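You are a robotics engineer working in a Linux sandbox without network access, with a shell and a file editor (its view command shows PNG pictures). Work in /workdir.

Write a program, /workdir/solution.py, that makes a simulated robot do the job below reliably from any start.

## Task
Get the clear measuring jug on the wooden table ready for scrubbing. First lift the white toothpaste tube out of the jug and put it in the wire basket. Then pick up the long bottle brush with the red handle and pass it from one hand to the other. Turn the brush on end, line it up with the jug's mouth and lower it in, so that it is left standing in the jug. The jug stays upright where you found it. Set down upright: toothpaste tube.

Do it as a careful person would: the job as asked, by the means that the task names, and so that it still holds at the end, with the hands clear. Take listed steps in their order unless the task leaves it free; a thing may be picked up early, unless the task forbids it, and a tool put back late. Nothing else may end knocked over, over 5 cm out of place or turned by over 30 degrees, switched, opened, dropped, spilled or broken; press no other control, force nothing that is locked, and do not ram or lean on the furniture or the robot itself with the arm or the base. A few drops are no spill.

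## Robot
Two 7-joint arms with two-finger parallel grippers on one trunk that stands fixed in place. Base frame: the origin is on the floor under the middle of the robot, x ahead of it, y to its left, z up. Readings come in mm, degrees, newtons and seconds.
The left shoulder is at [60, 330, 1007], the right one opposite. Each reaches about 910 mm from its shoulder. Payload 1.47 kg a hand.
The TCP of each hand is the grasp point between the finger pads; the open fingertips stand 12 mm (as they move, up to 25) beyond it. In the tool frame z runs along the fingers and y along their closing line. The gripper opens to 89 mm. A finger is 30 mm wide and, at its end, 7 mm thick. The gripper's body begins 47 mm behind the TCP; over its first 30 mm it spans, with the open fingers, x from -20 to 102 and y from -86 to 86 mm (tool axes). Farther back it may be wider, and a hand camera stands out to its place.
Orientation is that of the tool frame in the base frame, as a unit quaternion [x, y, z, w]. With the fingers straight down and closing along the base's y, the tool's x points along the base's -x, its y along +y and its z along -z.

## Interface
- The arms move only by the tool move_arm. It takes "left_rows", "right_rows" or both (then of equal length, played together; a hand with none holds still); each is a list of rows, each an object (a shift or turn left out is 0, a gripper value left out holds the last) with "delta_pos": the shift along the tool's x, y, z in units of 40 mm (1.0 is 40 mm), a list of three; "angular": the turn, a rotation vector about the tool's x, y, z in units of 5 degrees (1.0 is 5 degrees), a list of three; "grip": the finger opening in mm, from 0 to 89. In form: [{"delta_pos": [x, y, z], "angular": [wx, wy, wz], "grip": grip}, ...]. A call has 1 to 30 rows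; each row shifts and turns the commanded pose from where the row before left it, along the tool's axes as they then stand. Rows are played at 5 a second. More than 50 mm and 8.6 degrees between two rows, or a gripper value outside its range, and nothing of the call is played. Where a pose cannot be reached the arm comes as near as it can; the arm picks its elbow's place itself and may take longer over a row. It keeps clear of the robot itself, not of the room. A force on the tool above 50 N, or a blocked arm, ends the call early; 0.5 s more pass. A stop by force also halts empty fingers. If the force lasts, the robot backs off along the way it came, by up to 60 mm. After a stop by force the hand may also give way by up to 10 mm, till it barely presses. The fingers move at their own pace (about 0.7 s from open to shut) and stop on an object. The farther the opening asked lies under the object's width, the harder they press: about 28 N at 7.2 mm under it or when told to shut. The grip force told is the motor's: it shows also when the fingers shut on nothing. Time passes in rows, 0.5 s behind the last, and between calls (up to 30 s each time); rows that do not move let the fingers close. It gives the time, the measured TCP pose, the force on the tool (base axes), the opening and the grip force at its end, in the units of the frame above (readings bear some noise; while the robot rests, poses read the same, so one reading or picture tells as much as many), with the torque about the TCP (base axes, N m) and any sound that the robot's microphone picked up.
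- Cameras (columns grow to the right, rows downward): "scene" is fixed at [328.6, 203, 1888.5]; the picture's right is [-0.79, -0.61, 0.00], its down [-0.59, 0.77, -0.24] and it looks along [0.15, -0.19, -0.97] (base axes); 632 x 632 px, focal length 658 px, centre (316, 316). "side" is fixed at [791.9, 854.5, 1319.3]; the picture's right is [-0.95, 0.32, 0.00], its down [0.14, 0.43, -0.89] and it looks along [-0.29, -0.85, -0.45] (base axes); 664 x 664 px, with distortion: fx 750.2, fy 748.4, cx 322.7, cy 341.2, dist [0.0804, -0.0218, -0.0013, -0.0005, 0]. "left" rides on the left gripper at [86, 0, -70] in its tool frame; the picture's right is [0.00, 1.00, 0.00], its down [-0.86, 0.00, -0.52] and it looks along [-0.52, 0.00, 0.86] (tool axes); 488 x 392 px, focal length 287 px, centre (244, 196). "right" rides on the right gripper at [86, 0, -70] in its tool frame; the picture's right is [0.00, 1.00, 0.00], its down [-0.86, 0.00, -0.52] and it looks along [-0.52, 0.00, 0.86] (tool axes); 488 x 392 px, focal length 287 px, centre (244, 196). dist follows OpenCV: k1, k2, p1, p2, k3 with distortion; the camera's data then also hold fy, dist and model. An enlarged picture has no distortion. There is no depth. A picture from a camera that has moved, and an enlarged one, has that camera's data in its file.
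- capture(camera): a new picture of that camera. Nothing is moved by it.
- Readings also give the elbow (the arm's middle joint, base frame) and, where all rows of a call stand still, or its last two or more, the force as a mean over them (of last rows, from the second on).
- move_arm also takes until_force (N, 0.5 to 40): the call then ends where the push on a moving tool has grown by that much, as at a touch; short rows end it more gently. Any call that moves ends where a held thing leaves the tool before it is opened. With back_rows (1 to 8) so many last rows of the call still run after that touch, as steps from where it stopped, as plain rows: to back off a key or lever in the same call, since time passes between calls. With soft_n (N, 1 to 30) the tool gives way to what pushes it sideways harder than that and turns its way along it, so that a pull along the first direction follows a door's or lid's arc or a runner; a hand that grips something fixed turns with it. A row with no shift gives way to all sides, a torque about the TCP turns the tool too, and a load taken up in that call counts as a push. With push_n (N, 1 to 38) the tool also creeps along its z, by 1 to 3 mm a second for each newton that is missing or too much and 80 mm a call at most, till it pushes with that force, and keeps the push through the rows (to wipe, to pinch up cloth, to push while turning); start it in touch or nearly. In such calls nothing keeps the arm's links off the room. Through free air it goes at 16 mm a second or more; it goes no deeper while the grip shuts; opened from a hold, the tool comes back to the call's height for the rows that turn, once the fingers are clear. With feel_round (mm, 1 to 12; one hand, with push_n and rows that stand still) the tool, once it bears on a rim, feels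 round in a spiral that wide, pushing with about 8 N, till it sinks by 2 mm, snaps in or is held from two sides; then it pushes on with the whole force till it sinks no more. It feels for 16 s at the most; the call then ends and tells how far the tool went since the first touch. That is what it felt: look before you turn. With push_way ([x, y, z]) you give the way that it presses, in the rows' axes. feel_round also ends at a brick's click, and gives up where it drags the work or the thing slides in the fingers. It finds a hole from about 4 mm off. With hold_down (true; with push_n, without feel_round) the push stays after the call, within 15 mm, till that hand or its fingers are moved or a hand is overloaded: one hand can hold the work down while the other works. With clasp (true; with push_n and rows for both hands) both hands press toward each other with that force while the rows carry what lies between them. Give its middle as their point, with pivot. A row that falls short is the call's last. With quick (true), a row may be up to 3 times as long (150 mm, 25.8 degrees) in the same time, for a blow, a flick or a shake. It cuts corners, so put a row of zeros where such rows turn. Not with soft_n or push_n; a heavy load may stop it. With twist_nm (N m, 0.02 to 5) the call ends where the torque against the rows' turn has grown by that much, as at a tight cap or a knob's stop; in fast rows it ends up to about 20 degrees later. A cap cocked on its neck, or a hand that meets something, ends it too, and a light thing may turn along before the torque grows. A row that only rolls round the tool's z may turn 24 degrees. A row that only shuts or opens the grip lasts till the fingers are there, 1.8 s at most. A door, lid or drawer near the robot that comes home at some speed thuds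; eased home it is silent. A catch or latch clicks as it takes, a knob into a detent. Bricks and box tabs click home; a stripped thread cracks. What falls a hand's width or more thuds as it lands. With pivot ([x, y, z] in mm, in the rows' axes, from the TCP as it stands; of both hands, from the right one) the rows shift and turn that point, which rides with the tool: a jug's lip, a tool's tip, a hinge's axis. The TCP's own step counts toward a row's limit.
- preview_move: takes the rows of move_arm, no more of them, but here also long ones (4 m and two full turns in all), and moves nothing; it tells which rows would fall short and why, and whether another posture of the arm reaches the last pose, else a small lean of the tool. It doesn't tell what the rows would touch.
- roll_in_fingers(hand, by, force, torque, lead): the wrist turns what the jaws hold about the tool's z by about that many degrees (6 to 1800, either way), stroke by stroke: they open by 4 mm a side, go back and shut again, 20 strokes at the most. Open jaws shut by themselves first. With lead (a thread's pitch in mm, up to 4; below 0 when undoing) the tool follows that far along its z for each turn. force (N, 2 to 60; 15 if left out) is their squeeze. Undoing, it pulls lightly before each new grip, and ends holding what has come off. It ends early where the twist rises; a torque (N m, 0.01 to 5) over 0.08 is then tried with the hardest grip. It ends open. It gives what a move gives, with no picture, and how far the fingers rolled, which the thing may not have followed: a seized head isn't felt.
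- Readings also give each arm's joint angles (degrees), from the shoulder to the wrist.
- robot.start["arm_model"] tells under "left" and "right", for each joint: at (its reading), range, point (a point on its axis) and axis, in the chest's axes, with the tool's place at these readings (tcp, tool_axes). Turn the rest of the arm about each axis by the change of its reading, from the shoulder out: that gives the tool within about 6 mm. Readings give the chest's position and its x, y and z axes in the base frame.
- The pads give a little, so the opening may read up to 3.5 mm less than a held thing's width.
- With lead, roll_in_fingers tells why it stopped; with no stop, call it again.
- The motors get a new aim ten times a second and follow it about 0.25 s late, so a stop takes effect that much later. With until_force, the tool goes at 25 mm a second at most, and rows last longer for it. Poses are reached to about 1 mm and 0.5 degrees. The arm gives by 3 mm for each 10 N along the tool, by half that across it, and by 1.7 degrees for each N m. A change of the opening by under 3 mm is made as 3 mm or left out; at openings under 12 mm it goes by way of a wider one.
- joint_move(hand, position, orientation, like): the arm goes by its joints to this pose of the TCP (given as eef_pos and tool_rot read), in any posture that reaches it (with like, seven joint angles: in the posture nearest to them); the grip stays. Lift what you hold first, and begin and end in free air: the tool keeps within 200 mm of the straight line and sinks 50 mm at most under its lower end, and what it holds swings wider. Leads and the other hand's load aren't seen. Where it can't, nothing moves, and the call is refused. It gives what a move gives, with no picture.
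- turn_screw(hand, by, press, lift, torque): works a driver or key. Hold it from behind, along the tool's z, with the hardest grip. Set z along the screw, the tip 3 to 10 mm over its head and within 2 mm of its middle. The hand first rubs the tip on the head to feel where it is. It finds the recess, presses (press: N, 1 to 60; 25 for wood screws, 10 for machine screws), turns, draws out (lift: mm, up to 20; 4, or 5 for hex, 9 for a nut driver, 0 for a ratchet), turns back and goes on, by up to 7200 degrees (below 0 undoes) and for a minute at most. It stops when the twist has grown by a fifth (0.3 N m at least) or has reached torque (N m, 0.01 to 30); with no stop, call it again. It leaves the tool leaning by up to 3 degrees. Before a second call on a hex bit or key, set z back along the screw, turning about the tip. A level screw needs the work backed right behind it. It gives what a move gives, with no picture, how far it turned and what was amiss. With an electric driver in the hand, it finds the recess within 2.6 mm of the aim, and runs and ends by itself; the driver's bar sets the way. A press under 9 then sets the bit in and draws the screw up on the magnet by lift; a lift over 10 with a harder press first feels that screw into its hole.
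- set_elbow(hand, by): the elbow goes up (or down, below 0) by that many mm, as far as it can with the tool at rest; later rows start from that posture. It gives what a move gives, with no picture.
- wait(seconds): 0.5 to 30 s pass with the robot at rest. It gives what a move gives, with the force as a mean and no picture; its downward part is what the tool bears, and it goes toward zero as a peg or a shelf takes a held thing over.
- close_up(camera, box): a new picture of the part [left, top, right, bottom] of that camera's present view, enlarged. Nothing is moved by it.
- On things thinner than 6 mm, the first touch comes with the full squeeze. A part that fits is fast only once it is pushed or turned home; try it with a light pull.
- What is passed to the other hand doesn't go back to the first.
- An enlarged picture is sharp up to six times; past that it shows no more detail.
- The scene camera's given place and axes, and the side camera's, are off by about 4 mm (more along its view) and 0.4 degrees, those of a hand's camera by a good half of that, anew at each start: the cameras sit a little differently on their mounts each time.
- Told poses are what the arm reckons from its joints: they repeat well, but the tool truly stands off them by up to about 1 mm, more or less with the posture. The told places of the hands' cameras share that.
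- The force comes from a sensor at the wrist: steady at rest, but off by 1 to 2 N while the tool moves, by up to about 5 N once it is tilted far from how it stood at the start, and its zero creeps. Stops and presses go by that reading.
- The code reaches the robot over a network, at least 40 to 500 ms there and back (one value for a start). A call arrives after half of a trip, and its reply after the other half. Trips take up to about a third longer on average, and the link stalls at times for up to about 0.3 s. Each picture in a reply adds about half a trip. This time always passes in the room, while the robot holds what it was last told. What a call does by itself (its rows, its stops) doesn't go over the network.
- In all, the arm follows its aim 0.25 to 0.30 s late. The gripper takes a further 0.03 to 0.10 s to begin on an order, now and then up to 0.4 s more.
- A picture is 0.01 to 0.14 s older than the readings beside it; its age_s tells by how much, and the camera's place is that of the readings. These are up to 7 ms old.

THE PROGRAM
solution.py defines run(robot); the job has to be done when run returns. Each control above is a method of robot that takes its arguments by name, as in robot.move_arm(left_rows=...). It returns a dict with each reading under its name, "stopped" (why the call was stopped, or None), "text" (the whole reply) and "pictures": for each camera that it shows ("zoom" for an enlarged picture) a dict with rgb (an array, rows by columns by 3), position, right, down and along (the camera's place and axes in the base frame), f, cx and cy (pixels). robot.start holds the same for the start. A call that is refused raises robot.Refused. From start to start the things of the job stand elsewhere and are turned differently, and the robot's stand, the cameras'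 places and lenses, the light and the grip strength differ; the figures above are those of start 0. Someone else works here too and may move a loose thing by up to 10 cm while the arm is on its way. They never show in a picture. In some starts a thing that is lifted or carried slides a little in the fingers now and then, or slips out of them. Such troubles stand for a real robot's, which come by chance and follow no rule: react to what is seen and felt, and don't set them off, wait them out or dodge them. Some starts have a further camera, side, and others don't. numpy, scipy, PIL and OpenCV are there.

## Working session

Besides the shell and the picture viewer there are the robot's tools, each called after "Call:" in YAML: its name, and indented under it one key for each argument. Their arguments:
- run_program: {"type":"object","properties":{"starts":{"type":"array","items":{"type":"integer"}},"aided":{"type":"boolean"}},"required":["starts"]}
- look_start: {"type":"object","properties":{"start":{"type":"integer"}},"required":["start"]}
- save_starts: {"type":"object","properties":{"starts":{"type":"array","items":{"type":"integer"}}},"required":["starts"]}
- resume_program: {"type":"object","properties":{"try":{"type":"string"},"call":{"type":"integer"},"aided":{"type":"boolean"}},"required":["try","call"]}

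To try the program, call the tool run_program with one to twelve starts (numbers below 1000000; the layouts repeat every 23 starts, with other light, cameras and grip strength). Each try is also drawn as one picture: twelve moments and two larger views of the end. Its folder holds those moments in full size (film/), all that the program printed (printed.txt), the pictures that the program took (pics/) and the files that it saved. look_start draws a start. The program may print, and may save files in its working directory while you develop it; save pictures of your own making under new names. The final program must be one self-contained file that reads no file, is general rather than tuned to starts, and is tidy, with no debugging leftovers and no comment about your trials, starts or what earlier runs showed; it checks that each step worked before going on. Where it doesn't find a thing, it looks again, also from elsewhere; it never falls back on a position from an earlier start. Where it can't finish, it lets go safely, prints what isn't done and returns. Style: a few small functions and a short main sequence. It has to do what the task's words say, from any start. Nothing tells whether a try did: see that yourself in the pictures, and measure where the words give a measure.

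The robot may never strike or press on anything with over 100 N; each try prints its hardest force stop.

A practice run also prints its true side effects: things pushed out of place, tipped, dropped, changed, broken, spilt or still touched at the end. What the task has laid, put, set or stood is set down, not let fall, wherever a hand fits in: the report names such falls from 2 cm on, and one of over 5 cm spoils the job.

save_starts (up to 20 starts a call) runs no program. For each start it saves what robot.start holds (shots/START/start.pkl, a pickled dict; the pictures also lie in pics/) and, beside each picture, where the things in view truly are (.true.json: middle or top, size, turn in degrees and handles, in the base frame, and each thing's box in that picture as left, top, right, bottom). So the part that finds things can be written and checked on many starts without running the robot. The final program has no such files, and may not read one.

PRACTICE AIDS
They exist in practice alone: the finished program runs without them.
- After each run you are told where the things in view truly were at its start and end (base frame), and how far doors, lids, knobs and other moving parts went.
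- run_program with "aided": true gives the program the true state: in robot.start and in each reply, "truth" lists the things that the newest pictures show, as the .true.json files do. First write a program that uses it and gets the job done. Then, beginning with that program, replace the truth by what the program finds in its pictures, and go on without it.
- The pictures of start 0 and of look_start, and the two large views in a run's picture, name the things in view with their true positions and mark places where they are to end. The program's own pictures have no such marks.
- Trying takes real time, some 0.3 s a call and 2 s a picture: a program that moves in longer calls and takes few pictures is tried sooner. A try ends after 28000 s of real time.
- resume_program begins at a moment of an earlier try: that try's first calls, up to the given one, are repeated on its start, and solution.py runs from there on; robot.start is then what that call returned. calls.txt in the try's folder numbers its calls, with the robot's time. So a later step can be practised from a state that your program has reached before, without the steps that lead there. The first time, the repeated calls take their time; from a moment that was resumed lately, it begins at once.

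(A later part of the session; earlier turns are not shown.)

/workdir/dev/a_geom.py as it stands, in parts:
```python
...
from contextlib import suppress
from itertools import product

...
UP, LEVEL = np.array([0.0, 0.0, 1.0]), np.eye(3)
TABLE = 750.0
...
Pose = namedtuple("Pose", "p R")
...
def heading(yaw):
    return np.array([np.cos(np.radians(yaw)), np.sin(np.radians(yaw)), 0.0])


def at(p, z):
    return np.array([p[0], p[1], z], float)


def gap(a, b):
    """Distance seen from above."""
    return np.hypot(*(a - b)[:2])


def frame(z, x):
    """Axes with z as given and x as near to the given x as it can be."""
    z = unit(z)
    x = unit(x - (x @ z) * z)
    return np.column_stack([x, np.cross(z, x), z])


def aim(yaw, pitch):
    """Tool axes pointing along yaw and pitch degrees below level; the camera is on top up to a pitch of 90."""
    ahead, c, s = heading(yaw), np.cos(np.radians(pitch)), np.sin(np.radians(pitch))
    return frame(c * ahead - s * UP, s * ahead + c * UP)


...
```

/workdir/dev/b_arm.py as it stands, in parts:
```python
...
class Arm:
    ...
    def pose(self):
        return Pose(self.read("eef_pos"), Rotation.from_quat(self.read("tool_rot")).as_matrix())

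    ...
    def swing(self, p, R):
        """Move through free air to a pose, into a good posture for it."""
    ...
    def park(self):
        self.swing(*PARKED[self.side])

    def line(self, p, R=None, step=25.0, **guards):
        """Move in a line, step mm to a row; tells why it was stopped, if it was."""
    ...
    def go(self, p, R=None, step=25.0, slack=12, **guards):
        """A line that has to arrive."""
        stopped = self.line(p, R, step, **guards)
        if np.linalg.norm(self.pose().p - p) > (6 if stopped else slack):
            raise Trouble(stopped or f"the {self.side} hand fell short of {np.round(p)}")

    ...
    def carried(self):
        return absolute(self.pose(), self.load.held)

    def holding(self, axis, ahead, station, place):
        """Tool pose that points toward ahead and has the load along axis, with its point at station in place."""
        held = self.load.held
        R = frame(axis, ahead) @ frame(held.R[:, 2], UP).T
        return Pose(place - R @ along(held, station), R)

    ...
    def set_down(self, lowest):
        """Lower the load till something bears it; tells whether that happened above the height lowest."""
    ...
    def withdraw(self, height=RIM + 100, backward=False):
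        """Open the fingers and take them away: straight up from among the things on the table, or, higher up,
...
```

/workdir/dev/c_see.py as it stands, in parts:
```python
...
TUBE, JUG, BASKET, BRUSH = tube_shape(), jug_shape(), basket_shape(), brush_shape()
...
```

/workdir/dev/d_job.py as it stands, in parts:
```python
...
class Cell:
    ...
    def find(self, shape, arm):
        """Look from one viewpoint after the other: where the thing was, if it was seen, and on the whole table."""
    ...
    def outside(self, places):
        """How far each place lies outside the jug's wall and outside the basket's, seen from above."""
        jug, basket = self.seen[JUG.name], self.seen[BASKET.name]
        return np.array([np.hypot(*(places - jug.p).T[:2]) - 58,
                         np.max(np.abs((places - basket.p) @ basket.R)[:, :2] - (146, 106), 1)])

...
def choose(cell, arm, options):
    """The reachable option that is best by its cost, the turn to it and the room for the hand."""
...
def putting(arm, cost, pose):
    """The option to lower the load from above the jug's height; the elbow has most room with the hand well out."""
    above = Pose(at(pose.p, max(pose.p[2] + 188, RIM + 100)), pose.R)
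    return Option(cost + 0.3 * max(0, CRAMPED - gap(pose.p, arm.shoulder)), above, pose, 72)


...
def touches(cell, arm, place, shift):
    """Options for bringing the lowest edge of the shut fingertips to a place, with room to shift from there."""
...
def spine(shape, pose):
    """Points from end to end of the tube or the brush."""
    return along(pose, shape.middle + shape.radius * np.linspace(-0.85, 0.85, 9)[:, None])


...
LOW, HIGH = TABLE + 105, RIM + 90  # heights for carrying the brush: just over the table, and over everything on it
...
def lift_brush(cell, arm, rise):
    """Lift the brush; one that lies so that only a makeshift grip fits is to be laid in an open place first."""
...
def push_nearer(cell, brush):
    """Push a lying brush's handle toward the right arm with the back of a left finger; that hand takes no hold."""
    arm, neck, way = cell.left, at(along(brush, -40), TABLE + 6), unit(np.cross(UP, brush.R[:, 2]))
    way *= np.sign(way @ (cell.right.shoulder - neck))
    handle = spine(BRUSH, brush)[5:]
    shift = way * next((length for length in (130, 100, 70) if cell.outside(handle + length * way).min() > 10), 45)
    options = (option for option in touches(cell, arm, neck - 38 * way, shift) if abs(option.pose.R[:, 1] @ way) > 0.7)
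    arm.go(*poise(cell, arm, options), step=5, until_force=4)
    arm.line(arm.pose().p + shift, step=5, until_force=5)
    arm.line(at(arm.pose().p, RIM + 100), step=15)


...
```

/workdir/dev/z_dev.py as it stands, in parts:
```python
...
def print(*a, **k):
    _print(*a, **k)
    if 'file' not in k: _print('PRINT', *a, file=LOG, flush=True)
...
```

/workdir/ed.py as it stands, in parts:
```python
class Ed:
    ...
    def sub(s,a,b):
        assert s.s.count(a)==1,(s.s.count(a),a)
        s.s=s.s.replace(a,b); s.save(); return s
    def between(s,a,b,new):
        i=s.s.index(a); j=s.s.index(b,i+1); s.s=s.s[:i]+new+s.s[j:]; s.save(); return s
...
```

```bash
cd /workdir; cat t_push.py; cat dev/x6.py dev/x8.py build.sh ed.py sm.sh; cat dev/z_dev.py
```

```text
import sys,collections
from t_room import *
import solution as S
def one(a):
    s,k=a; rg=np.random.default_rng(s*77+k); cell=setup(s); cell.handling=BRUSH; jug=cell.seen[JUG.name].p; L,R=cell.left,cell.right
    while True:
        h=at(jug+(-133,80,0)+rg.uniform(0,200)*heading(rg.uniform(0,50)),TABLE+12); yaw=rg.uniform(-125,-35)
        b=Pose(h,frame(UP,heading(yaw+180))@aim(180,4.5))
        if cell.outside(spine(BRUSH,b)).min()>0: break
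    out=''; note=''
    for i in range(4):
        try: o=choose(cell,R,grips(b,BRUSH_HOLDS['right']+MAKESHIFT,lambda s:0)); return a,out+('m' if o.cost>=200 else 'G'),(h-jug)[:2],round(yaw),note
        except NoRoom: pass
        rec=[]; L.swing=lambda p,R:None; L.grip=lambda w:None
        def go(p,R=None,**k): L.readings['left_eef_pos']=p; rec.append((p,R))
        L.go=L.line=go
        try: push_nearer(cell,b)
        except NoRoom: return a,out+' STUCK',(h-jug)[:2],round(yaw),note
        sh=rec[2][0]-rec[1][0]; note+=' %s z%s'%(sh[:2],100*rec[1][1][:,2]); setq(L,L.posture(*PARKED['left']))
        piv=along(b,-220); neck=along(b,-40)+sh*(1-20/np.linalg.norm(sh)); ax=unit(at(neck-piv,0)); b=Pose(at(piv+220*ax,TABLE+12),frame(UP,-ax)@aim(180,4.5)); out+='p'
    return a,out+' LOOP',(h-jug)[:2],round(yaw),note
if __name__=='__main__':
    with Pool(2) as p: res=p.map(one,[(s,k) for k in range(int(sys.argv[1])) for s in range(23)])
    for r in res:
        if r[1] not in ('G','m','pG'): print(*r)
    print(collections.Counter(r[1] for r in res))

import os
_fetch = fetch_tube
DONE = []
def fetch_tube(cell):
    if DONE: return _fetch(cell)
    arm = cell.left; rng = np.random.default_rng(int.from_bytes(os.urandom(4), 'little'))
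    _fetch(cell); DONE.append(1)
    cell.right.load = cell.right.load._replace(origin=None); let_go(cell, cell.right)
    tube = find_tube(cell); cell.right.park()
    cell.seen[TUBE.name] = Pose(at(tube.p, FLOOR), frame(UP, tube.R[:, 0]))
    lift_tube(cell, arm, UPRIGHT_TUBE); arm.load = arm.load._replace(origin=None)
    jug = cell.seen[JUG.name].p; stand = rng.random() < 0.25
    for _ in range(3000):
        place = np.array([rng.uniform(jug[0] - 230, jug[0] + 10), rng.uniform(100, 480), TABLE + 30]); yaw = rng.uniform(0, 360)
        pose = arm.holding(UP, heading(rng.uniform(-40, 20)), 0, at(place, TABLE)) if stand else arm.holding(heading(yaw), -UP, 90, place)
        if gap(place, cell.right.shoulder) > 770 and room_on_table(cell, TUBE, absolute(pose, arm.load.held)) > 40 and pose.R[2, 2] < -0.4 and room_for(cell, Pose(pose.p + 15 * UP, pose.R), UP, 72) > 10 and arm.posture(*pose) is not None and arm.posture(at(pose.p, 1085), pose.R) is not None: break
    else: raise Trouble('no test place')
    arm.swing(at(pose.p, 1085), pose.R)
    arm.go(pose.p + 50 * UP, pose.R); arm.set_down(TABLE + 12); cell.seen[TUBE.name] = arm.carried(); arm.withdraw(); arm.park()
    print('LAID', place.round(), 'standing' if stand else round(yaw))
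    return _fetch(cell)
def move_brush(cell): pass

import os
_set, _open = set_tube_in_basket, put_in_the_open
DONE = []
def set_tube_in_basket(cell):
    if DONE: return _set(cell)
    DONE.append(1)
    arm = cell.right; rng = np.random.default_rng(int.from_bytes(os.urandom(4), 'little'))
    bas = cell.seen[BASKET.name]; inside = rng.random() < 0.5; opts = []
    for _ in range(4000):
        k, sg, d = rng.integers(2), rng.choice([-1, 1]), rng.choice([-1, 1])
        off = (136, 96)[k] + (-rng.uniform(33, 42) if inside else rng.uniform(40, 50))
        n, t = sg * bas.R[:, k], d * bas.R[:, 1 - k]
        if inside and k == 0: continue
        foot = at(bas.p + off * n - t * rng.uniform(65, 90), FLOOR + 12)
        axis = unit(UP + 0.45 * t)
        if in_strip(cell, np.array([foot, foot + 165 * t])) < 20 or cell.outside(np.array([foot, foot + 80 * t, foot + 165 * t]))[0].min() < 25: continue
        for way in (t, -t):
            pose = arm.holding(axis, way + 0.3 * rng.normal() * n, 0, foot)
            if len(opts) < 300: opts.append(putting(arm, rng.uniform(0, 20), pose))
    o = choose(cell, arm, opts)
    arm.swing(*o.start); arm.go(o.pose.p + 20 * UP); arm.set_down(o.pose.p[2] - 15)
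    cell.seen[TUBE.name] = arm.carried(); arm.withdraw()
    print('TOPPLED', 'inside' if inside else 'outside', o.pose.p.round())
    raise Trouble('test topple')
def put_in_the_open(cell, arm, tube):
    log('WALLS', cell.outside(along(tube, np.array([[10], [82], [155]]))).round().tolist())
    if len(DONE) == 1 and tilt(tube) > 70:
        DONE.append(2)
        try: choose(cell, arm, grips(tube, FALLEN_TUBE, lambda station: -1.5 * np.subtract(*tube_section(station)))); print('grip exists')
        except NoRoom: print('no grip')
        print('DRAW', way_out(cell, arm, tube).round()); return draw_out(cell, arm, tube)
    return _open(cell, arm, tube)
def move_brush(cell): pass
#!/bin/bash
# build.sh [dev|final] [extra dev file]
cd /workdir
cat dev/a_geom.py dev/b_arm.py dev/c_see.py dev/d_job.py > solution.py
[ "$1" != final ] && cat dev/z_dev.py >> solution.py
[ -n "$2" ] && cat "$2" >> solution.py
python3 -c "import solution" 
class Ed:
    def __init__(s,f): s.f='/workdir/dev/'+f; s.s=open(s.f).read()
    def sub(s,a,b):
        assert s.s.count(a)==1,(s.s.count(a),a)
        s.s=s.s.replace(a,b); s.save(); return s
    def between(s,a,b,new):
        i=s.s.index(a); j=s.s.index(b,i+1); s.s=s.s[:i]+new+s.s[j:]; s.save(); return s
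    def save(s): open(s.f,'w').write(s.s)
#!/bin/bash
# sm.sh run-prefix : what is out of the ordinary in each try
for d in runs/$1*; do echo "== $d $(grep -oE ' t[0-9]+ ' $d/log.txt | tail -1)"; grep -E "WRONG|PRINT|REFUSED|CRASH|leant|out of reach|passed its limit|thud|sound|left the tool|NONE|out1[6-9][0-9]|out2[0-9][0-9]" $d/log.txt | grep -v "^SPOT#1  tube right" | sed -E "s/ F \[[^]]*\]//; s/  +/ /g; s/\[ /[/g" | cut -c1-${2:-190}; done


# ================================================================ DEV HOOKS
import pickle, sys, time, traceback
np.set_printoptions(precision=1, suppress=True, linewidth=250)
LOG = open('log.txt', 'w')
def log(*a): print(*a, file=LOG, flush=True)
TRUTH, RECORDS, FRESH, SHOTS, CELL = {}, [], set(), [], []
class Spy:
    def __init__(s, robot): s.r = robot; s.start = robot.start; s.Refused = robot.Refused; s.note(robot.start); s.t = 0
    def note(s, r):
        for t in r.get('truth') or []: TRUTH[t['name']] = t; FRESH.add(t['name'])
    def __getattr__(s, name):
        def f(**a):
            try: r = getattr(s.r, name)(**a)
            except s.Refused as e:
                log('REFUSED', name, a.get('hand'), np.array(a.get('position', 0)), e); raise
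            s.t = r.get('time_s', s.t)
            if name in ('capture', 'close_up'):
                s.note(r); SHOTS.append((name, a['camera'], list(r['pictures'].values())[0]))
            return r
        return f
_call = Arm.call
def call(self, control, **args):
    q0 = self.read('joint angles')
    try: return _call(self, control, **args)
    finally:
        r = self.readings; z = self.pose().R[:, 2]
        log(control[:4], self.side[0].upper(), 't%.0f' % r['time_s'], self.read('eef_pos').round().astype(int), 'y%.0f p%.0f' % (np.degrees(np.arctan2(z[1], z[0])), -np.degrees(np.arcsin(np.clip(z[2], -1, 1)))), 'F', self.read('ft_force'), 'op', self.read('opening'), self.read('finger_force'), 'q', self.read('joint angles').round().astype(int), 'out%.0f' % max(self.forward(q0 + s * (self.read('joint angles') - q0))[1] for s in (0.25, 0.5, 0.75, 1)), (r['stopped'] or '')[:80],
            [l[:140] for l in r.get('text', '').split('\n') if ': [' not in l and not l.startswith(('time_s', 'left_', 'right_', 'stopped', 'stops so far', 'hardest press'))] or '')
Arm.call = call
def true_pose(name):
    """pose, comparison point (own z), tilt, key"""
    Rz = lambda a: frame(UP, heading(a))
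    if name == TUBE.name: t = TRUTH[name]; return Pose(at(t['centre'], t['centre'][2] - 82.5), Rz(t['yaw'] + 90)), 82.5, t['tilt'], name
    if name == JUG.name: t = TRUTH['measuring jug']; return Pose(at(np.array(t['centre']) - 15 * heading(t['yaw']), 750), np.eye(3)), 0, t['tilt'], 'measuring jug'
    if name == BASKET.name: t = TRUTH['basket']; return Pose(at(t['top'], 750), Rz(t['yaw'])), 0, 0, 'basket'
    b = TRUTH['bottle brush']; h = np.array(b['handles'][0]); P = Pose(h, frame(h - np.array(b['centre']), np.array([0.3, 0.5, 0.8])))
    return P, 0, tilt(P), 'bottle brush'
_spot, _fit, SCORES = spot, fit, []
def fit(*a):
    r = _fit(*a); SCORES.append(r); return r
def spot(robot, shape, cameras, searches):
    SHOTS.clear(); SCORES.clear(); FRESH.clear()
    for c in EXTRA.get(shape.name, ()):
        if c not in cameras: robot.capture(camera=c)
    est, score = _spot(robot, shape, cameras, searches)
    pose = est if score >= shape.needed else None
    msg = 'SPOT#%d %s %s t%.0f %s %s p %s tilt %.0f' % (len(RECORDS), shape.name[-5:], '+'.join(cameras), robot.t, '/'.join('%.2f' % s[1] for s in SCORES), 'ok' if pose else 'NONE', est.p.round().astype(int), tilt(est))
    true = None
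    try: true, s, tl, key = true_pose(shape.name)
    except KeyError: pass
    if true:
        err = along(est, s) - along(true, s)
        ang = np.degrees(np.arccos(np.clip(est.R[:, 2] @ true.R[:, 2] if shape.name == 'brush' else abs(est.R[:, 0] @ true.R[:, 0]), -1, 1))) * (shape.name != 'jug') * (tl < 8 or shape.name == 'brush')
        msg += ' (true %.0f) err %s %.0fdeg%s' % (tl, err.round().astype(int), ang, '' if key in FRESH else ' (stale)')
        if pose and key in FRESH and (np.linalg.norm(err) > (25 if 'scene' in cameras or shape is BASKET else 12) or ang > 15 or abs(tl - tilt(est)) > 12): msg += ' WRONG'
    log(msg)
    RECORDS.append(dict(shape=shape.name, cameras=list(cameras), searches=[(tuple(q.guess), q.span, q.axes) for q in searches], est=tuple(est), score=score, t=robot.t, ok=bool(pose),
                        true=true and tuple(true), fresh=bool(true) and key in FRESH, truth=dict(TRUTH),
                        shots=[(n, c, {k: (cv2.imencode('.png', v)[1] if k == 'rgb' else v) for k, v in p.items()}) for n, c, p in SHOTS]))
    return est, score
_choose = choose
def choose(cell, arm, options):
    t = time.time(); o = _choose(cell, arm, options)
    c, r = hand(o.pose, o.opening); room = np.min(cell.clearance(c) - r)
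    log('CHOSE cost %.0f room %.0f' % (o.cost, room), o.pose.p.round(), 'z', 100 * o.pose.R[:, 2], 'x', 100 * o.pose.R[:, 0], '%.1fs' % (time.time() - t)); return o
_print = print
def print(*a, **k):
    _print(*a, **k)
    if 'file' not in k: _print('PRINT', *a, file=LOG, flush=True)
EXTRA = {}
_run = run
def run(robot):
    try: _run(Spy(robot))
    except Exception: print('CRASH', traceback.format_exc()[-700:])
    pickle.dump(RECORDS, open('records.pkl', 'wb'))
```

```bash
cd /workdir; python3 - <<'E'
from ed import Ed
e=Ed('d_job.py')
e.between("    handle = spine(BRUSH, brush)[5:]\n","    options = (option for option in touches(cell, arm, neck","""    handle = spine(BRUSH, brush)[5:]
    shift = way * next((length for length in (130, 100, 70) if cell.outside(handle + length * way).min() > 10), 45)
""")
Ed('a_geom.py').sub("from itertools import product, takewhile","from itertools import product")
E
./build.sh final; time python3 t_push.py 3
```

```text
(0, 0) pm [ -9. 110.] -121  [-111.   68.] z[ 13. -22. -97.]
(9, 0) ppG [ 49. 103.] -61  [-39. -22.] z[ 43. -25. -87.] [-122.  -46.] z[ 43. -25. -87.]
(10, 0) ppG [ 38. 174.] -44  [-49. -50.] z[ 22. -13. -97.] [-113.  -65.] z[ 22. -13. -97.]
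(12, 0) pppp LOOP [ 28. 154.] -123  [-109.   71.] z[ 25. -43. -87.] [  56. -117.] z[ 13. -22. -97.] [-109.   71.] z[ 25. -43. -87.] [  56. -117.] z[ 13. -22. -97.]
(6, 1) pm [ 43. 126.] -100  [-128.   23.] z[ 50.   0. -87.]
(12, 1) ppG [ 31. 165.] -35  [-41. -57.] z[ 22. -13. -97.] [-101.  -82.] z[ 13. -22. -97.]
(15, 1) pm [33. 86.] -58  [-38. -24.] z[ 22. -13. -97.]
(20, 1) pm [60. 88.] -87  [-130.   -7.] z[ 61. -35. -71.]
(21, 1) ppG [ 13. 188.] -55  [-107.  -74.] z[ 26.   0. -97.] [-130.   -7.] z[ -0. -26. -97.]
(7, 2) pm [  6. 128.] -100  [-128.   23.] z[ 26.   0. -97.]
(16, 2) pm [ 52. 144.] -42  [-47. -52.] z[ 22. -13. -97.]
Counter({'G': 25, 'pG': 23, 'm': 10, 'pm': 6, 'ppG': 4, 'pppp LOOP': 1})
real	2m9.608s
user	4m11.166s
sys	0m0.213s
```

```bash
cd /workdir; cat > dev/x9.py <<'E'

import os
_fetch = fetch_brush
DONE = []
def fetch_brush(cell):
    if DONE: return _fetch(cell)
    left = cell.left; rng = np.random.default_rng(int.from_bytes(os.urandom(4), 'little'))
    cell.right.park(); cell.find(JUG, left); cell.find(BRUSH, left); jug = cell.seen[JUG.name].p
    for _ in range(60):
        h = at(jug + (-133, 80, 0) + rng.uniform(120, 200) * heading(rng.uniform(0, 50)), TABLE + 12); yaw = rng.uniform(-110, -45)
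        b = Pose(h, frame(UP, heading(yaw + 180)) @ aim(180, 4.5))
        if cell.outside(spine(BRUSH, b)).min() < 12: continue
        if gap(h, cell.right.shoulder) > 860: break
    lift_brush(cell, left, 75)
    DONE.append(1)
    opts = [putting(left, lean * 10, left.holding(b.R[:, 2], lean * heading(0) - UP, 0, h + 20 * UP)) for lean in (0, 0.3, 0.6)]
    o = choose(cell, left, opts)
    left.line(at(left.pose().p, HIGH)); left.swing(*o.start); left.go(o.pose.p + 20 * UP); left.set_down(TABLE + 12)
    cell.seen[BRUSH.name] = left.carried(); left.withdraw(); left.park()
    cell.passed = True
    print('LAID', (h - jug).round(), round(yaw))
    return _fetch(cell)
E
./build.sh dev dev/x9.py; echo built
```

```text
built
```

Call:
run_program:
  starts: [20,12,9,273]
  aided: true

```text
start 20: the program ran to its end; ended at 384 s after 186 calls; force stops 0; side effects: none; picture: runs/055_start20/film.png
truly, at the start (base frame, mm): toothpaste tube middle [780.0, 26.0, 836.0], turned -90.0 degrees; basket top [582.0, -309.0, 755.0], turned 15.0 degrees; bottle brush middle [612.0, 358.0, 782.0], turned 82.0 degrees; measuring jug middle [780.0, 11.0, 822.0], turned -90.0 degrees
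truly, at the end (base frame, mm): toothpaste tube middle [583.0, -314.0, 837.0], turned -88.0 degrees; basket top [582.0, -309.0, 755.0], turned 15.0 degrees; bottle brush middle [772.0, 36.0, 915.0], turned -33.0 degrees; measuring jug middle [780.0, 11.0, 822.0], turned -90.0 degrees; wire basket middle [582.0, -309.0, 825.0], turned 15.0 degrees; yellow bottle lid middle [1044.0, 221.0, 907.0], turned to -0.0 degrees (shut 0.0, open 150.0)
truly, parts that move: navy bottle lid turns from 0 (shut) to 150 (open) degrees: -0 at the start, -0 to -0 on the way, -0 at the end; navy bottle lid turns from 0 (shut) to 150 (open) degrees: -0 at the start, -0 to -0 on the way, -0 at the end; cream bottle lid turns from 0 (shut) to 150 (open) degrees: -0 at the start, -0 to -0 on the way, -0 at the end; yellow bottle lid turns from 0 (shut) to 150 (open) degrees: -0 at the start, -0 to -0 on the way, -0 at the end; navy bottle lid turns from 0 (shut) to 150 (open) degrees: -0 at the start, -0 to -0 on the way, -0 at the end
LAID [ -2. 155.  12.] -76
move_brush: the right hand finds no room to take or put the thing as it is
move_brush: the right hand fell short of [645. 163. 993.]
Done.

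start 12: the program ran to its end; ended at 273 s after 142 calls; force stops 0; side effects: none; picture: runs/055_start12/film.png
truly, at the start (base frame, mm): toothpaste tube middle [730.0, 93.0, 836.0], turned -90.0 degrees; basket top [572.0, -363.0, 755.0], turned -38.0 degrees; bottle brush middle [575.0, 143.0, 782.0], turned -88.0 degrees; measuring jug middle [730.0, 78.0, 822.0], turned -90.0 degrees
truly, at the end (base frame, mm): toothpaste tube middle [572.0, -354.0, 837.0], turned -94.0 degrees; basket top [572.0, -363.0, 755.0], turned -38.0 degrees; bottle brush middle [723.0, 97.0, 915.0], turned -24.0 degrees; measuring jug middle [730.0, 78.0, 822.0], turned -90.0 degrees; yellow bottle lid middle [994.0, 289.0, 907.0], turned to -0.0 degrees (shut 0.0, open 150.0)
truly, parts that move: navy bottle lid turns from 0 (shut) to 150 (open) degrees: -0 at the start, -0 to -0 on the way, -0 at the end; navy bottle lid turns from 0 (shut) to 150 (open) degrees: -0 at the start, -0 to -0 on the way, -0 at the end; cream bottle lid turns from 0 (shut) to 150 (open) degrees: -0 at the start, -0 to -0 on the way, -0 at the end; yellow bottle lid turns from 0 (shut) to 150 (open) degrees: -0 at the start, -0 to -0 on the way, -0 at the end; navy bottle lid turns from 0 (shut) to 150 (open) degrees: -0 at the start, -0 to -0 on the way, -0 at the end
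move_tube: the toothpaste tube slipped out of the right hand
move_brush: the brush slipped out of the left hand
Done.

start 9: the program ran to its end; ended at 304 s after 182 calls; force stops 0; side effects: none; picture: runs/055_start9/film.png
truly, at the start (base frame, mm): toothpaste tube middle [780.0, 71.0, 836.0], turned -90.0 degrees; basket top [620.0, -336.0, 755.0], turned -107.0 degrees; bottle brush middle [620.0, 190.0, 782.0], turned 89.0 degrees; measuring jug middle [780.0, 56.0, 822.0], turned -90.0 degrees; wire basket middle [620.0, -336.0, 825.0], turned -107.0 degrees
truly, at the end (base frame, mm): toothpaste tube middle [658.0, -352.0, 837.0], turned -88.0 degrees; basket top [620.0, -336.0, 755.0], turned -107.0 degrees; bottle brush middle [780.0, 57.0, 915.0], turned 56.0 degrees; measuring jug middle [780.0, 55.0, 822.0], turned -89.0 degrees; wire basket middle [620.0, -336.0, 825.0], turned -107.0 degrees; yellow bottle lid middle [1044.0, 266.0, 907.0], turned to -0.0 degrees (shut 0.0, open 150.0)
truly, parts that move: navy bottle lid turns from 0 (shut) to 150 (open) degrees: -0 at the start, -0 to -0 on the way, -0 at the end; navy bottle lid turns from 0 (shut) to 150 (open) degrees: -0 at the start, -0 to -0 on the way, -0 at the end; cream bottle lid turns from 0 (shut) to 150 (open) degrees: -0 at the start, -0 to -0 on the way, -0 at the end; yellow bottle lid turns from 0 (shut) to 150 (open) degrees: -0 at the start, -0 to -0 on the way, -0 at the end; navy bottle lid turns from 0 (shut) to 150 (open) degrees: -0 at the start, -0 to -0 on the way, -0 at the end
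move_brush: the brush was not seen where it had been
LAID [ 19. 117.  12.] -66
move_brush: the right hand finds no room to take or put the thing as it is
move_brush: the right hand finds no room to take or put the thing as it is
Done.

start 273: the program ran to its end; ended at 289 s after 179 calls; force stops 0; side effects: none; picture: runs/055_start273/film.png
truly, at the start (base frame, mm): toothpaste tube middle [780.0, 26.0, 836.0], turned -90.0 degrees; basket top [582.0, -309.0, 755.0], turned 15.0 degrees; bottle brush middle [612.0, 358.0, 782.0], turned 82.0 degrees; measuring jug middle [780.0, 11.0, 822.0], turned -90.0 degrees
truly, at the end (base frame, mm): toothpaste tube middle [582.0, -315.0, 837.0], turned -88.0 degrees; basket top [582.0, -309.0, 755.0], turned 15.0 degrees; bottle brush middle [784.0, 11.0, 915.0], turned 78.0 degrees; measuring jug middle [780.0, 11.0, 822.0], turned -90.0 degrees; wire basket middle [582.0, -309.0, 825.0], turned 15.0 degrees; yellow bottle lid middle [1044.0, 221.0, 907.0], turned to -0.0 degrees (shut 0.0, open 150.0)
truly, parts that move: navy bottle lid turns from 0 (shut) to 150 (open) degrees: -0 at the start, -0 to -0 on the way, -0 at the end; navy bottle lid turns from 0 (shut) to 150 (open) degrees: -0 at the start, -0 to -0 on the way, -0 at the end; cream bottle lid turns from 0 (shut) to 150 (open) degrees: -0 at the start, -0 to -0 on the way, -0 at the end; yellow bottle lid turns from 0 (shut) to 150 (open) degrees: -0 at the start, -0 to -0 on the way, -0 at the end; navy bottle lid turns from 0 (shut) to 150 (open) degrees: -0 at the start, -0 to -0 on the way, -0 at the end
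move_brush: the brush slipped out of the left hand
move_brush: the brush slipped out of the left hand
LAID [-18. 201.  12.] -65
move_brush: the right hand finds no room to take or put the thing as it is
Done.
```

```bash
cd /workdir; for s in 20 9 273; do echo "=== $s"; awk '/PRINT LAID/{f=1} f' runs/055_start$s/log.txt | sed -E "s/  +/ /g; s/\[ /[/g" | cut -c1-170 | head -60; done
```

```text
=== 20
PRINT LAID [-2. 155. 12.] -76
join L t152 [480 260 1200] y-5 p48 F [0. -0.4 0.1] op 48.4 0.0 q [6 -38 4 131 -1 46 4] out0 
SPOT#14 jug left t152 0.40/0.40/0.46 ok p [779 23 750] tilt 0 (true 0) err [-1 -3 0] 0deg
join R t156 [609 -61 1100] y26 p15 F [-0.5 -1.4 0. ] op 71.6 0.0 q [27 3 -1 136 0 -34 0] out140 
move L t158 [480 260 1200] y-5 p48 F [0.1 -0.1 0.2] op 88.4 0.1 q [5 -38 4 131 -1 46 5] out0 
join L t161 [680 295 1140] y-70 p-5 F [-0.3 -0.1 0.3] op 88.4 0.0 q [106 -60 -95 98 43 51 -105] out0 
SPOT#15 brush left+right t161 0.27/0.28 NONE p [856 140 1006] tilt 19 (true 100) err [77 -39 243] 108deg
join L t170 [430 470 1200] y-20 p50 F [0.1 -0.3 0.1] op 88.4 0.1 q [5 -41 -27 124 9 62 -43] out0 
join R t173 [520 -250 1250] y5 p62 F [0.2 0.1 0.1] op 71.6 0.0 q [9 -18 2 99 -2 71 6] out143 
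SPOT#16 brush right t173 0.41/0.41/0.41 NONE p [777 172 762] tilt 94 (true 100) err [-2 -7 -1] 5deg
SPOT#17 brush scene t173 0.82/0.82/0.88 ok p [781 172 762] tilt 94 (true 100) err [2 -7 -1] 5deg
join R t183 [560 -200 1150] y15 p45 F [0.1 -0.5 0.2] op 71.6 0.0 q [8 -22 6 129 6 28 -4] out143 
CHOSE cost -18 room 91 [810. 218. 784.] z [25. -43.3 -86.6] x [43.3 -75. 50. ] 1.4s
join L t188 [810 218 1001] y-60 p60 F [0.2 0. 0.2] op 88.4 0.0 q [-2 55 11 38 17 72 -61] out0 
move L t190 [810 218 1000] y-60 p60 F [0.1 -0.2 0.2] op 0.0 20.3 q [-2 55 11 38 17 72 -61] out0 
move L t193 [811 218 810] y-60 p60 F [0.1 -0.3 0.2] op 0.0 20.6 q [-4 60 13 59 20 47 -71] out0 
move L t196 [810 218 784] y-60 p60 F [0.3 -0.3 0.2] op 0.0 20.1 q [-4 63 13 59 20 45 -72] out0 
move L t202 [682 190 783] y-60 p60 F [0.2 -0.4 0.1] op 0.0 20.0 q [-10 39 21 104 28 24 -80] out0 
move L t206 [682 191 999] y-60 p60 F [0.1 -0.5 -0.5] op 0.0 20.8 q [-10 20 19 95 23 50 -66] out0 
PRINT move_brush: the right hand finds no room to take or put the thing as it is
move R t208 [512 -213 1199] y15 p45 F [0.2 -0.4 -0.1] op 71.6 0.1 q [8 -32 4 129 6 38 -5] out150 
join R t210 [560 -200 1150] y15 p45 F [-0.5 -0.5 -0.1] op 71.6 0.0 q [8 -22 6 129 6 28 -4] out148 
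move L t211 [682 191 999] y-60 p60 F [0.1 -0.3 -0.1] op 45.2 0.0 q [-11 20 19 96 23 49 -66] out0 
move L t213 [665 221 1060] y-60 p60 F [0. -0.2 0. ] op 45.2 0.1 q [-14 14 18 93 24 59 -67] out0 
join L t215 [430 471 1200] y-20 p50 F [-0.1 -0.1 -0.5] op 45.2 0.0 q [-14 -36 -16 123 22 65 -54] out0 
join L t218 [480 260 1200] y-5 p48 F [0.3 -0.6 0.1] op 45.2 0.0 q [2 -38 6 130 2 46 3] out0 
SPOT#18 jug left t218 0.40/0.40/0.45 ok p [779 22 750] tilt 0 (true 0) err [-1 -4 0] 0deg
join R t222 [609 -61 1100] y26 p15 F [0.5 -1.6 -0.1] op 71.6 0.0 q [25 3 1 135 0 -33 0] out139 
move L t224 [480 260 1200] y-5 p48 F [0. -0.4 0.1] op 88.7 0.0 q [2 -38 6 130 2 46 3] out0 
join L t227 [680 295 1140] y-70 p-5 F [0.1 -0.2 0.1] op 88.7 0.0 q [-40 26 26 95 86 85 -119] out0 
SPOT#19 brush left+right t227 0.27/0.28 NONE p [860 141 1002] tilt 19 (true 100) err [204 -40 239] 96deg
join L t235 [430 470 1200] y-20 p50 F [0.1 -0.5 0. ] op 88.7 0.1 q [-26 -34 -8 122 29 68 -59] out0 
join R t238 [520 -250 1250] y5 p62 F [0.1 0.6 0. ] op 71.6 0.2 q [6 -18 4 99 -1 71 5] out140 
SPOT#20 brush right t238 0.51/0.51/0.51 ok p [657 175 762] tilt 94 (true 100) err [1 -6 -1] 5deg
CHOSE cost 10 room 59 [650. 159. 783.] z [13.7 30.4 -94.3] x [-38.8 -85.9 -33.4] 0.3s
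join R t245 [623 100 970] y66 p70 F [0.2 -0.8 0. ] op 71.6 0.1 q [32 36 3 72 10 56 145] out127 
move R t247 [623 99 970] y66 p70 F [0. -0.6 0.2] op 44.4 0.1 q [32 36 3 72 10 55 144] out7 
SPOT#21 brush right t247 0.84/0.87 ok p [655 185 762] tilt 94 (true 100) err [-1 4 -1] 5deg
move R t250 [641 154 830] y66 p70 F [0.1 -0.9 0.4] op 44.4 0.0 q [36 55 3 62 10 45 146] out-6 
SPOT#22 brush right t250 0.73/0.73 ok p [653 179 762] tilt 94 (true 100) err [-3 -2 -1] 5deg
move R t254 [645 163 783] y65 p70 F [0.1 -0.5 -0.3] op 44.4 0.0 q [37 62 2 58 10 43 146] out-43 
move R t256 [645 163 783] y65 p70 F [0. -0.3 -0.4] op 24.4 28.6 q [37 62 2 58 10 43 146] out-51 
move R t260 [647 161 964] y27 p71 F [-0.3 -0.2 -0.9] op 24.4 28.0 q [64 77 -99 41 90 86 175] out-64 ['right hand out of reach, approached as far as the arm can: row 10 (r
PRINT move_brush: the right hand fell short of [645. 163. 993.]
move L t262 [388 486 1254] y-20 p50 F [0.2 -0.6 0.2] op 88.7 0.1 q [-26 -35 -13 114 26 79 -58] out0 
join L t264 [431 470 1201] y-20 p50 F [-0.2 0. 0. ] op 88.7 0.0 q [-12 -36 -17 123 21 65 -52] out0 
move R t266 [645 162 964] y27 p71 F [0.4 -0.3 -0.7] op 24.4 28.5 q [64 77 -99 41 90 86 175] out-172 
join R t269 [656 119 963] y19 p78 F [0.6 -0.4 -0.2] op 24.4 28.5 q [44 62 -23 27 17 81 149] out-59 
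REFUSED joint_move right [654.9 93.8 963.8] it found no way there; nothing moved
join R t269 [656 119 963] y19 p78 F [0.6 -0.4 -0.2] op 24.4 28.5 q [44 62 -23 27 17 81 149] out-59 
move R t271 [653 111 963] y18 p79 F [0.3 -0.3 -0.8] op 24.4 27.9 q [42 62 -18 27 13 82 137] out-54 ['right hand out of reach, approached as far as the arm can: row 3 (row
wait R t273 [653 111 963] y18 p79 F [0.6 -0.3 -0.9] op 24.4 28.0 q [42 62 -18 27 13 82 137] out-54 
move R t280 [654 110 844] y18 p79 F [0.6 0.3 -0.7] op 24.4 27.6 q [47 58 -18 54 14 60 135] out-58 
move R t283 [654 110 801] y17 p79 F [-0.2 -0.2 -0.1] op 0.0 15.1 q [47 61 -18 55 14 55 135] out-71 stopped in row 13 (right hand): the force on the tool changed by as muc
move R t285 [654 110 801] y17 p79 F [-0.1 -0.2 -0.4] op 45.2 0.0 q [47 61 -18 56 14 55 135] out-75 
move R t288 [654 108 968] y17 p79 F [0.5 -0.1 -0.2] op 45.2 0.0 q [41 64 -18 22 12 85 137] out-52 ['right hand out of reach, approached as far as the arm can: row 12 (row
join R t293 [560 -200 1150] y15 p45 F [0.5 -0.5 -0.5] op 45.2 0.0 q [9 -22 5 129 5 28 -4] out143 
join L t295 [480 260 1200] y-5 p48 F [0.1 -0.1 0.2] op 88.7 0.0 q [2 -39 6 131 2 46 3] out0 
SPOT#23 jug left t295 0.41/0.41/0.46 ok p [779 23 750] tilt 0 (true 0) err [-1 -3 0] 0deg
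join R t299 [608 -61 1100] y26 p15 F [0.1 -1.2 -0.7] op 45.2 0.0 q [23 3 3 135 0 -33 0] out138 
=== 9
PRINT LAID [19. 117. 12.] -66
join L t133 [480 260 1200] y-5 p48 F [0.1 -0.5 0.2] op 47.9 0.0 q [5 -39 4 131 -1 46 5] out0 
SPOT#18 jug left t133 0.50/0.50/0.50 ok p [788 68 750] tilt 0 (true 0) err [8 -3 0] 0deg
join R t136 [621 -23 1100] y28 p15 F [1.2 -1.1 0.2] op 71.6 0.2 q [24 8 6 130 3 -32 -3] out135 
move L t137 [480 260 1200] y-5 p48 F [0. -0.2 0.1] op 88.9 0.0 q [6 -38 4 131 -1 46 4] out0 
join L t140 [688 341 1141] y-70 p-5 F [0.3 0. -0.5] op 88.9 0.0 q [-48 32 32 88 80 85 -116] out0 
SPOT#19 brush left+right t140 0.28/0.29 NONE p [850 207 1003] tilt 40 (true 100) err [41 19 240] 135deg
join L t146 [430 470 1200] y-20 p50 F [0.3 -0.5 0. ] op 88.9 0.0 q [-27 -34 -8 123 29 68 -59] out0 
join R t149 [519 -250 1250] y5 p62 F [0.7 -0.3 0.3] op 71.6 0.0 q [8 -18 3 99 -2 71 5] out142 
SPOT#20 brush right t149 0.39/0.39/0.39 NONE p [803 192 762] tilt 94 (true 100) err [-6 4 -1] 5deg
SPOT#21 brush scene t149 0.80/0.80/0.84 ok p [822 200 762] tilt 94 (true 100) err [13 12 -1] 5deg
join R t157 [560 -200 1150] y15 p45 F [0.6 -0.3 0.4] op 71.6 0.0 q [9 -22 5 129 5 28 -4] out143 
CHOSE cost -18 room 90 [843. 251. 784.] z [43.3 -25. -86.6] x [75. -43.3 50. ] 0.5s
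join L t160 [843 251 1000] y-30 p60 F [0.1 -0.3 0.3] op 88.9 0.1 q [0 50 6 49 11 55 -31] out0 
move L t161 [843 251 1000] y-30 p60 F [0.1 -0.4 0.1] op 0.0 18.7 q [0 50 6 49 11 55 -32] out0 
move L t165 [843 251 810] y-30 p60 F [0.3 -0.3 0. ] op 0.0 18.1 q [-2 59 9 64 13 31 -38] out0 
move L t167 [843 251 784] y-30 p60 F [0.2 -0.2 0.2] op 0.0 18.5 q [-2 62 9 63 13 29 -39] out0 
move L t173 [722 202 784] y-30 p60 F [0.3 -0.1 0.1] op 0.0 18.9 q [-2 41 14 104 17 9 -39] out0 
move L t176 [721 203 1000] y-30 p60 F [0.2 -0.2 -0.1] op 0.0 18.0 q [0 20 10 97 12 36 -30] out0 
PRINT move_brush: the right hand finds no room to take or put the thing as it is
move R t178 [512 -213 1200] y15 p45 F [0.8 -0.2 0.3] op 71.6 0.0 q [9 -32 4 129 5 38 -4] out152 
join R t179 [560 -200 1150] y15 p45 F [0.7 -0.2 0.1] op 71.6 0.0 q [9 -22 5 129 5 28 -4] out150 
move L t180 [721 203 1000] y-30 p60 F [0.1 -0.4 0. ] op 45.4 0.1 q [0 20 10 96 12 36 -30] out0 
move L t182 [690 220 1061] y-30 p60 F [0. -0.2 -0.2] op 45.4 0.0 q [-2 12 10 98 14 43 -31] out0 
join L t185 [430 469 1200] y-20 p50 F [0.1 -0.3 0.1] op 45.4 0.1 q [-9 -37 -19 123 19 64 -51] out0 
join L t187 [480 261 1200] y-5 p48 F [0.3 -0.4 0.1] op 45.4 0.1 q [3 -39 6 131 2 46 3] out0 
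SPOT#22 jug left t187 0.48/0.48/0.50 ok p [787 66 750] tilt 0 (true 0) err [8 -4 0] 0deg
join R t190 [621 -25 1100] y29 p15 F [1.2 -0.7 0.3] op 71.6 0.1 q [21 8 8 130 2 -32 -2] out136 
move L t191 [480 261 1200] y-5 p48 F [0.4 -0.4 0.1] op 88.9 0.0 q [3 -39 6 131 2 46 3] out0 
join L t195 [688 338 1140] y-70 p-5 F [0.5 -0.1 -0.3] op 88.9 0.0 q [-48 32 32 88 80 85 -116] out0 
SPOT#23 brush left+right t195 0.32/0.36 NONE p [642 43 1012] tilt 31 (true 100) err [-77 -113 249] 80deg
join L t201 [430 470 1200] y-20 p50 F [0.3 -0.3 0. ] op 88.9 0.1 q [-27 -34 -8 122 29 68 -59] out0 
join R t204 [520 -250 1250] y5 p62 F [0.4 -0.2 0.2] op 71.6 0.0 q [7 -18 3 99 -2 71 5] out141 
SPOT#24 brush right t204 0.45/0.46/0.45 NONE p [713 156 762] tilt 94 (true 100) err [-6 0 -1] 5deg
SPOT#25 brush scene t204 0.85/0.89 ok p [732 169 762] tilt 94 (true 100) err [13 13 -1] 5deg
join R t212 [560 -200 1150] y15 p45 F [1. -0.4 0.2] op 71.6 0.0 q [9 -22 5 130 5 28 -4] out143 
CHOSE cost -22 room 42 [763. 215. 783.] z [22.4 -12.9 -96.6] x [83.7 -48.3 25.9] 0.6s
join L t216 [763 216 1000] y-30 p75 F [0.2 -0.2 0.1] op 88.9 0.0 q [7 40 0 59 6 67 -24] out0 
move L t218 [763 215 1000] y-30 p75 F [0.2 -0.1 0.3] op 0.0 20.3 q [7 40 0 59 6 67 -24] out0 
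move L t221 [762 215 807] y-30 p75 F [0.2 -0.1 -0.1] op 0.0 20.3 q [7 48 2 77 7 41 -27] out0 
move L t223 [763 215 784] y-30 p75 F [0.2 -0.2 0.3] op 0.0 20.1 q [7 51 2 77 7 39 -27] out0 
move L t228 [640 175 784] y-30 p75 F [0.3 0. 0.2] op 0.0 20.5 q [12 31 2 112 7 23 -22] out0 
move L t232 [640 174 1000] y-30 p75 F [0.5 0. 0.2] op 0.0 20.1 q [12 14 2 99 5 53 -19] out0 
PRINT move_brush: the right hand finds no room to take or put the thing as it is
move R t234 [512 -213 1200] y15 p45 F [0.8 -0.2 0.2] op 71.6 0.1 q [9 -32 4 129 6 38 -4] out152 
join R t235 [560 -200 1150] y15 p45 F [0.7 -0.2 0.2] op 71.6 0.0 q [9 -22 5 129 5 28 -4] out149 
move L t236 [640 174 1000] y-30 p75 F [0.3 0. 0. ] op 44.3 0.1 q [12 14 2 99 5 53 -19] out0 
move L t238 [625 184 1068] y-30 p75 F [0.4 0. 0. ] op 44.3 0.0 q [12 9 2 94 5 63 -19] out0 
join L t240 [429 470 1200] y-20 p50 F [0.3 0. 0. ] op 44.3 0.1 q [-4 -38 -22 124 16 63 -49] out0 
join L t242 [480 260 1200] y-5 p48 F [0.3 -0.1 0.2] op 44.3 0.1 q [4 -38 5 130 1 46 4] out0 
SPOT#26 jug left t242 0.48/0.48/0.50 ok p [787 66 750] tilt 0 (true 0) err [8 -4 0] 0deg
join R t244 [620 -24 1100] y29 p15 F [1.1 -0.6 0.4] op 71.6 0.0 q [22 8 7 130 2 -32 -2] out136 
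move L t246 [480 260 1200] y-5 p48 F [0.4 -0.1 0.2] op 88.9 0.0 q [4 -38 5 130 1 46 4] out0 
join L t249 [689 339 1141] y-70 p-5 F [0.4 0. -0.3] op 88.9 0.0 q [-47 32 31 88 80 85 -116] out0 
SPOT#27 brush left+right t249 0.29/0.31 NONE p [853 204 1003] tilt 39 (true 99) err [241 64 240] 118deg
join L t254 [430 470 1200] y-20 p50 F [0.4 -0.2 0.1] op 88.9 0.0 q [-26 -34 -8 122 29 68 -59] out0 
join R t257 [520 -251 1250] y5 p62 F [0.2 0.1 0.2] op 71.6 0.1 q [8 -18 2 99 -2 71 6] out142 
SPOT#28 brush right t257 0.48/0.49/0.56 ok p [609 139 762] tilt 94 (true 99) err [-3 -1 -1] 5deg
CHOSE cost 10 room 61 [606. 121. 783.] z [5.7 32.9 -94.3] x [-16.1 -92.9 -33.4] 0.2s
join R t263 [594 56 970] y80 p70 F [0.3 -0.2 0.4] op 71.6 0.0 q [29 28 4 84 16 56 124] out130 
=== 273
PRINT LAID [-18. 201. 12.] -65
join L t164 [481 260 1200] y-5 p48 F [-0.6 0.2 0. ] op 48.1 0.0 q [5 -38 4 131 0 46 5] out0 
SPOT#22 jug left t164 0.43/0.43/0.53 ok p [776 29 750] tilt 0 (true 0) err [-4 3 0] 0deg
join R t167 [605 -56 1100] y27 p15 F [0.1 -0.6 0.8] op 71.6 0.1 q [22 3 5 136 1 -34 -1] out137 
move L t168 [480 260 1200] y-5 p48 F [-0.5 0.4 0.2] op 88.7 0.0 q [5 -38 4 131 0 46 4] out0 
join L t171 [677 301 1140] y-70 p-5 F [-0.2 0.4 -0.2] op 88.7 0.2 q [-41 26 25 95 86 86 -119] out0 
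SPOT#23 brush left+right t171 0.26/0.27 NONE p [792 -74 1019] tilt 21 (true 100) err [34 -304 256] 107deg
join L t176 [430 471 1200] y-20 p50 F [-0.1 0.2 0.1] op 88.7 0.0 q [-26 -34 -8 122 29 68 -59] out0 
join R t180 [520 -251 1250] y5 p62 F [-0.1 -0.5 0.2] op 71.6 0.1 q [7 -18 3 99 -2 71 5] out141 
SPOT#24 brush right t180 0.36/0.39/0.40 NONE p [756 222 762] tilt 94 (true 100) err [-2 -8 -1] 165deg
SPOT#25 brush scene t180 0.76/0.76/0.86 ok p [753 240 762] tilt 94 (true 100) err [-5 10 -1] 5deg
join R t189 [560 -200 1150] y15 p45 F [-0.2 -0.6 0.6] op 71.6 0.0 q [9 -22 5 129 5 28 -5] out142 
CHOSE cost -22 room 155 [778. 288. 783.] z [22.4 -12.9 -96.6] x [83.7 -48.3 25.9] 0.4s
join L t192 [778 288 1000] y-29 p75 F [-0.6 0.2 -0.1] op 88.7 0.0 q [0 43 3 53 5 70 -30] out0 
move L t193 [778 288 1000] y-29 p75 F [-0.2 0.2 -0.2] op 0.0 22.8 q [0 43 3 54 5 70 -30] out0 
move L t197 [777 287 807] y-29 p75 F [-0.3 0. -0.2] op 0.0 22.5 q [0 50 4 73 6 43 -32] out0 
move L t198 [778 288 783] y-31 p75 F [0. 0.7 0.2] op 0.0 22.6 q [-1 53 4 72 6 42 -33] out0 
move L t204 [658 235 783] y-31 p75 F [-0.1 0.2 -0.2] op 0.0 22.6 q [3 33 5 109 7 25 -30] out0 
move L t208 [659 236 1000] y-31 p75 F [-0.3 0.3 -0.3] op 0.0 22.8 q [3 15 5 96 6 55 -26] out0 
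PRINT move_brush: the right hand finds no room to take or put the thing as it is
move R t209 [512 -213 1199] y15 p45 F [0. -0.5 -0.3] op 71.6 0.1 q [9 -32 4 129 6 38 -5] out151 
join R t210 [560 -200 1150] y15 p45 F [0.1 -0.5 0.4] op 71.6 0.1 q [9 -22 5 129 5 28 -5] out149 
move L t212 [659 236 1000] y-31 p75 F [-0.4 0. -0.2] op 45.2 0.1 q [3 15 5 96 6 55 -26] out0 
move L t213 [644 246 1068] y-31 p75 F [0. 0.2 -0.4] op 45.2 0.0 q [2 11 5 91 6 65 -26] out0 
join L t215 [430 470 1200] y-20 p50 F [-0.6 0.3 -0.2] op 45.2 0.0 q [-7 -37 -20 123 18 64 -50] out0 
join L t218 [480 260 1200] y-5 p48 F [-0.4 0.1 0.2] op 45.2 0.0 q [3 -38 6 131 1 46 4] out0 
SPOT#26 jug left t218 0.43/0.43/0.52 ok p [775 29 750] tilt 0 (true 0) err [-5 3 0] 0deg
join R t221 [605 -56 1100] y27 p15 F [-0.1 -0.8 0.6] op 71.6 0.1 q [24 3 3 136 0 -34 0] out138 
move L t222 [480 260 1200] y-5 p48 F [-0.5 0. -0.1] op 88.7 0.1 q [3 -39 6 131 1 46 3] out0 
join L t226 [676 301 1140] y-70 p-5 F [-0.2 0.4 -0.2] op 88.7 0.1 q [-39 25 23 95 87 86 -119] out0 
SPOT#27 brush left+right t226 0.25/0.26 NONE p [854 142 1004] tilt 19 (true 99) err [218 -50 241] 104deg
join L t232 [431 470 1200] y-20 p50 F [-0.3 0.3 0. ] op 88.7 0.1 q [-25 -34 -8 123 28 68 -58] out0 
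join R t235 [520 -250 1250] y5 p62 F [0.3 -0.2 0.1] op 71.6 0.0 q [9 -18 2 99 -2 71 6] out143 
SPOT#28 brush right t235 0.42/0.42/0.42 NONE p [632 189 762] tilt 94 (true 99) err [-4 -3 -1] 5deg
SPOT#29 brush scene t235 0.84/0.84/0.92 ok p [631 203 762] tilt 94 (true 99) err [-5 11 -1] 5deg
CHOSE cost 10 room 62 [631. 186. 783.] z [1.1 33.4 -94.3] x [-3.1 -94.2 -33.4] 0.2s
join R t243 [628 120 970] y88 p70 F [0.1 -0.1 -0.1] op 71.6 0.1 q [32 47 4 53 14 69 122] out123 
move R t244 [628 120 970] y88 p71 F [-0.1 -0.4 0.4] op 44.8 0.0 q [32 47 4 53 14 70 122] out-10 
SPOT#30 brush right t244 0.71/0.75 ok p [638 195 762] tilt 94 (true 99) err [2 3 -1] 5deg
move R t246 [638 161 830] y88 p70 F [-0.1 -0.2 -0.4] op 44.8 0.0 q [34 62 4 49 14 58 121] out-18 
SPOT#31 brush right t246 0.73/0.73 ok p [638 194 762] tilt 94 (true 99) err [2 2 -1] 5deg
move R t249 [638 176 783] y89 p71 F [0.2 -0.5 -0.4] op 44.8 0.0 q [36 71 4 39 14 58 122] out-44 
move R t251 [638 176 783] y89 p71 F [0. -0.5 0.3] op 24.3 27.9 q [36 71 4 40 14 58 122] out-54 
move R t254 [638 110 970] y89 p71 F [0.1 -0.3 -0.6] op 24.3 27.7 q [29 49 6 50 12 71 122] out-5 
join R t257 [680 0 1222] y28 p0 F [0.3 -1. 0.4] op 24.3 27.7 q [31 16 -4 109 -1 -34 92] out66 
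join R t260 [680 0 1222] y28 p0 F [0.5 -0.6 0.5] op 24.3 28.0 q [32 16 -5 109 -2 -34 3] out66 
move R t261 [755 19 1220] y27 p15 F [0.1 -0.4 -0.1] op 21.7 27.5 q [25 25 1 84 -5 -4 4] out63 
join L t264 [676 302 1140] y-70 p-5 F [-0.5 0.2 -0.1] op 88.7 0.0 q [-41 26 25 96 86 86 -119] out0 
SPOT#32 jug left t264 0.46/0.63 ok p [778 26 750] tilt 0 (true 0) err [-2 0 0] 0deg
SPOT#33 brush left t264 0.75/0.79 ok p [776 29 1203] tilt 3 (true 7) err [-3 -1 -3] 5deg
move R t266 [757 14 1222] y26 p12 F [0.2 -1. 0.4] op 21.7 27.8 q [26 25 -1 86 -5 -9 5] out57 
join L t267 [679 298 1140] y-70 p-5 F [0.1 0.5 -0.4] op 88.7 0.1 q [-43 26 28 95 85 84 -119] out0 
SPOT#34 jug left t267 0.49/0.62 ok p [778 25 750] tilt 0 (true 0) err [-2 -1 0] 0deg
SPOT#35 brush left t267 0.78/0.82 ok p [779 25 1205] tilt 0 (true 5) err [-2 0 -3] 5deg
wait R t269 [756 14 1222] y26 p12 F [0.3 -0.8 -0.1] op 21.7 28.2 q [26 25 -1 86 -5 -9 5] out55 
move R t275 [756 14 1106] y26 p12 F [0.4 -0.6 0. ] op 21.7 27.4 q [29 32 -4 95 -3 -25 4] out51 
move R t280 [756 14 1043] y26 p12 F [0.5 -0.8 1.2] op 21.7 27.7 q [29 38 -4 97 -2 -33 4] out35 stopped in row 18 (right hand): the force on the tool changed by as much as
wait R t281 [757 14 1043] y26 p12 F [0.2 -0.5 0.8] op 21.7 27.9 q [29 38 -4 97 -2 -33 4] out27 
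move R t282 [756 14 1043] y26 p12 F [0.3 -0.6 0.8] op 67.3 0.1 q [29 38 -4 97 -2 -33 4] out27 
move R t284 [696 -17 1057] y26 p12 F [0.4 -1.3 0.5] op 67.3 0.0 q [30 26 -5 115 -2 -39 3] out48 
```

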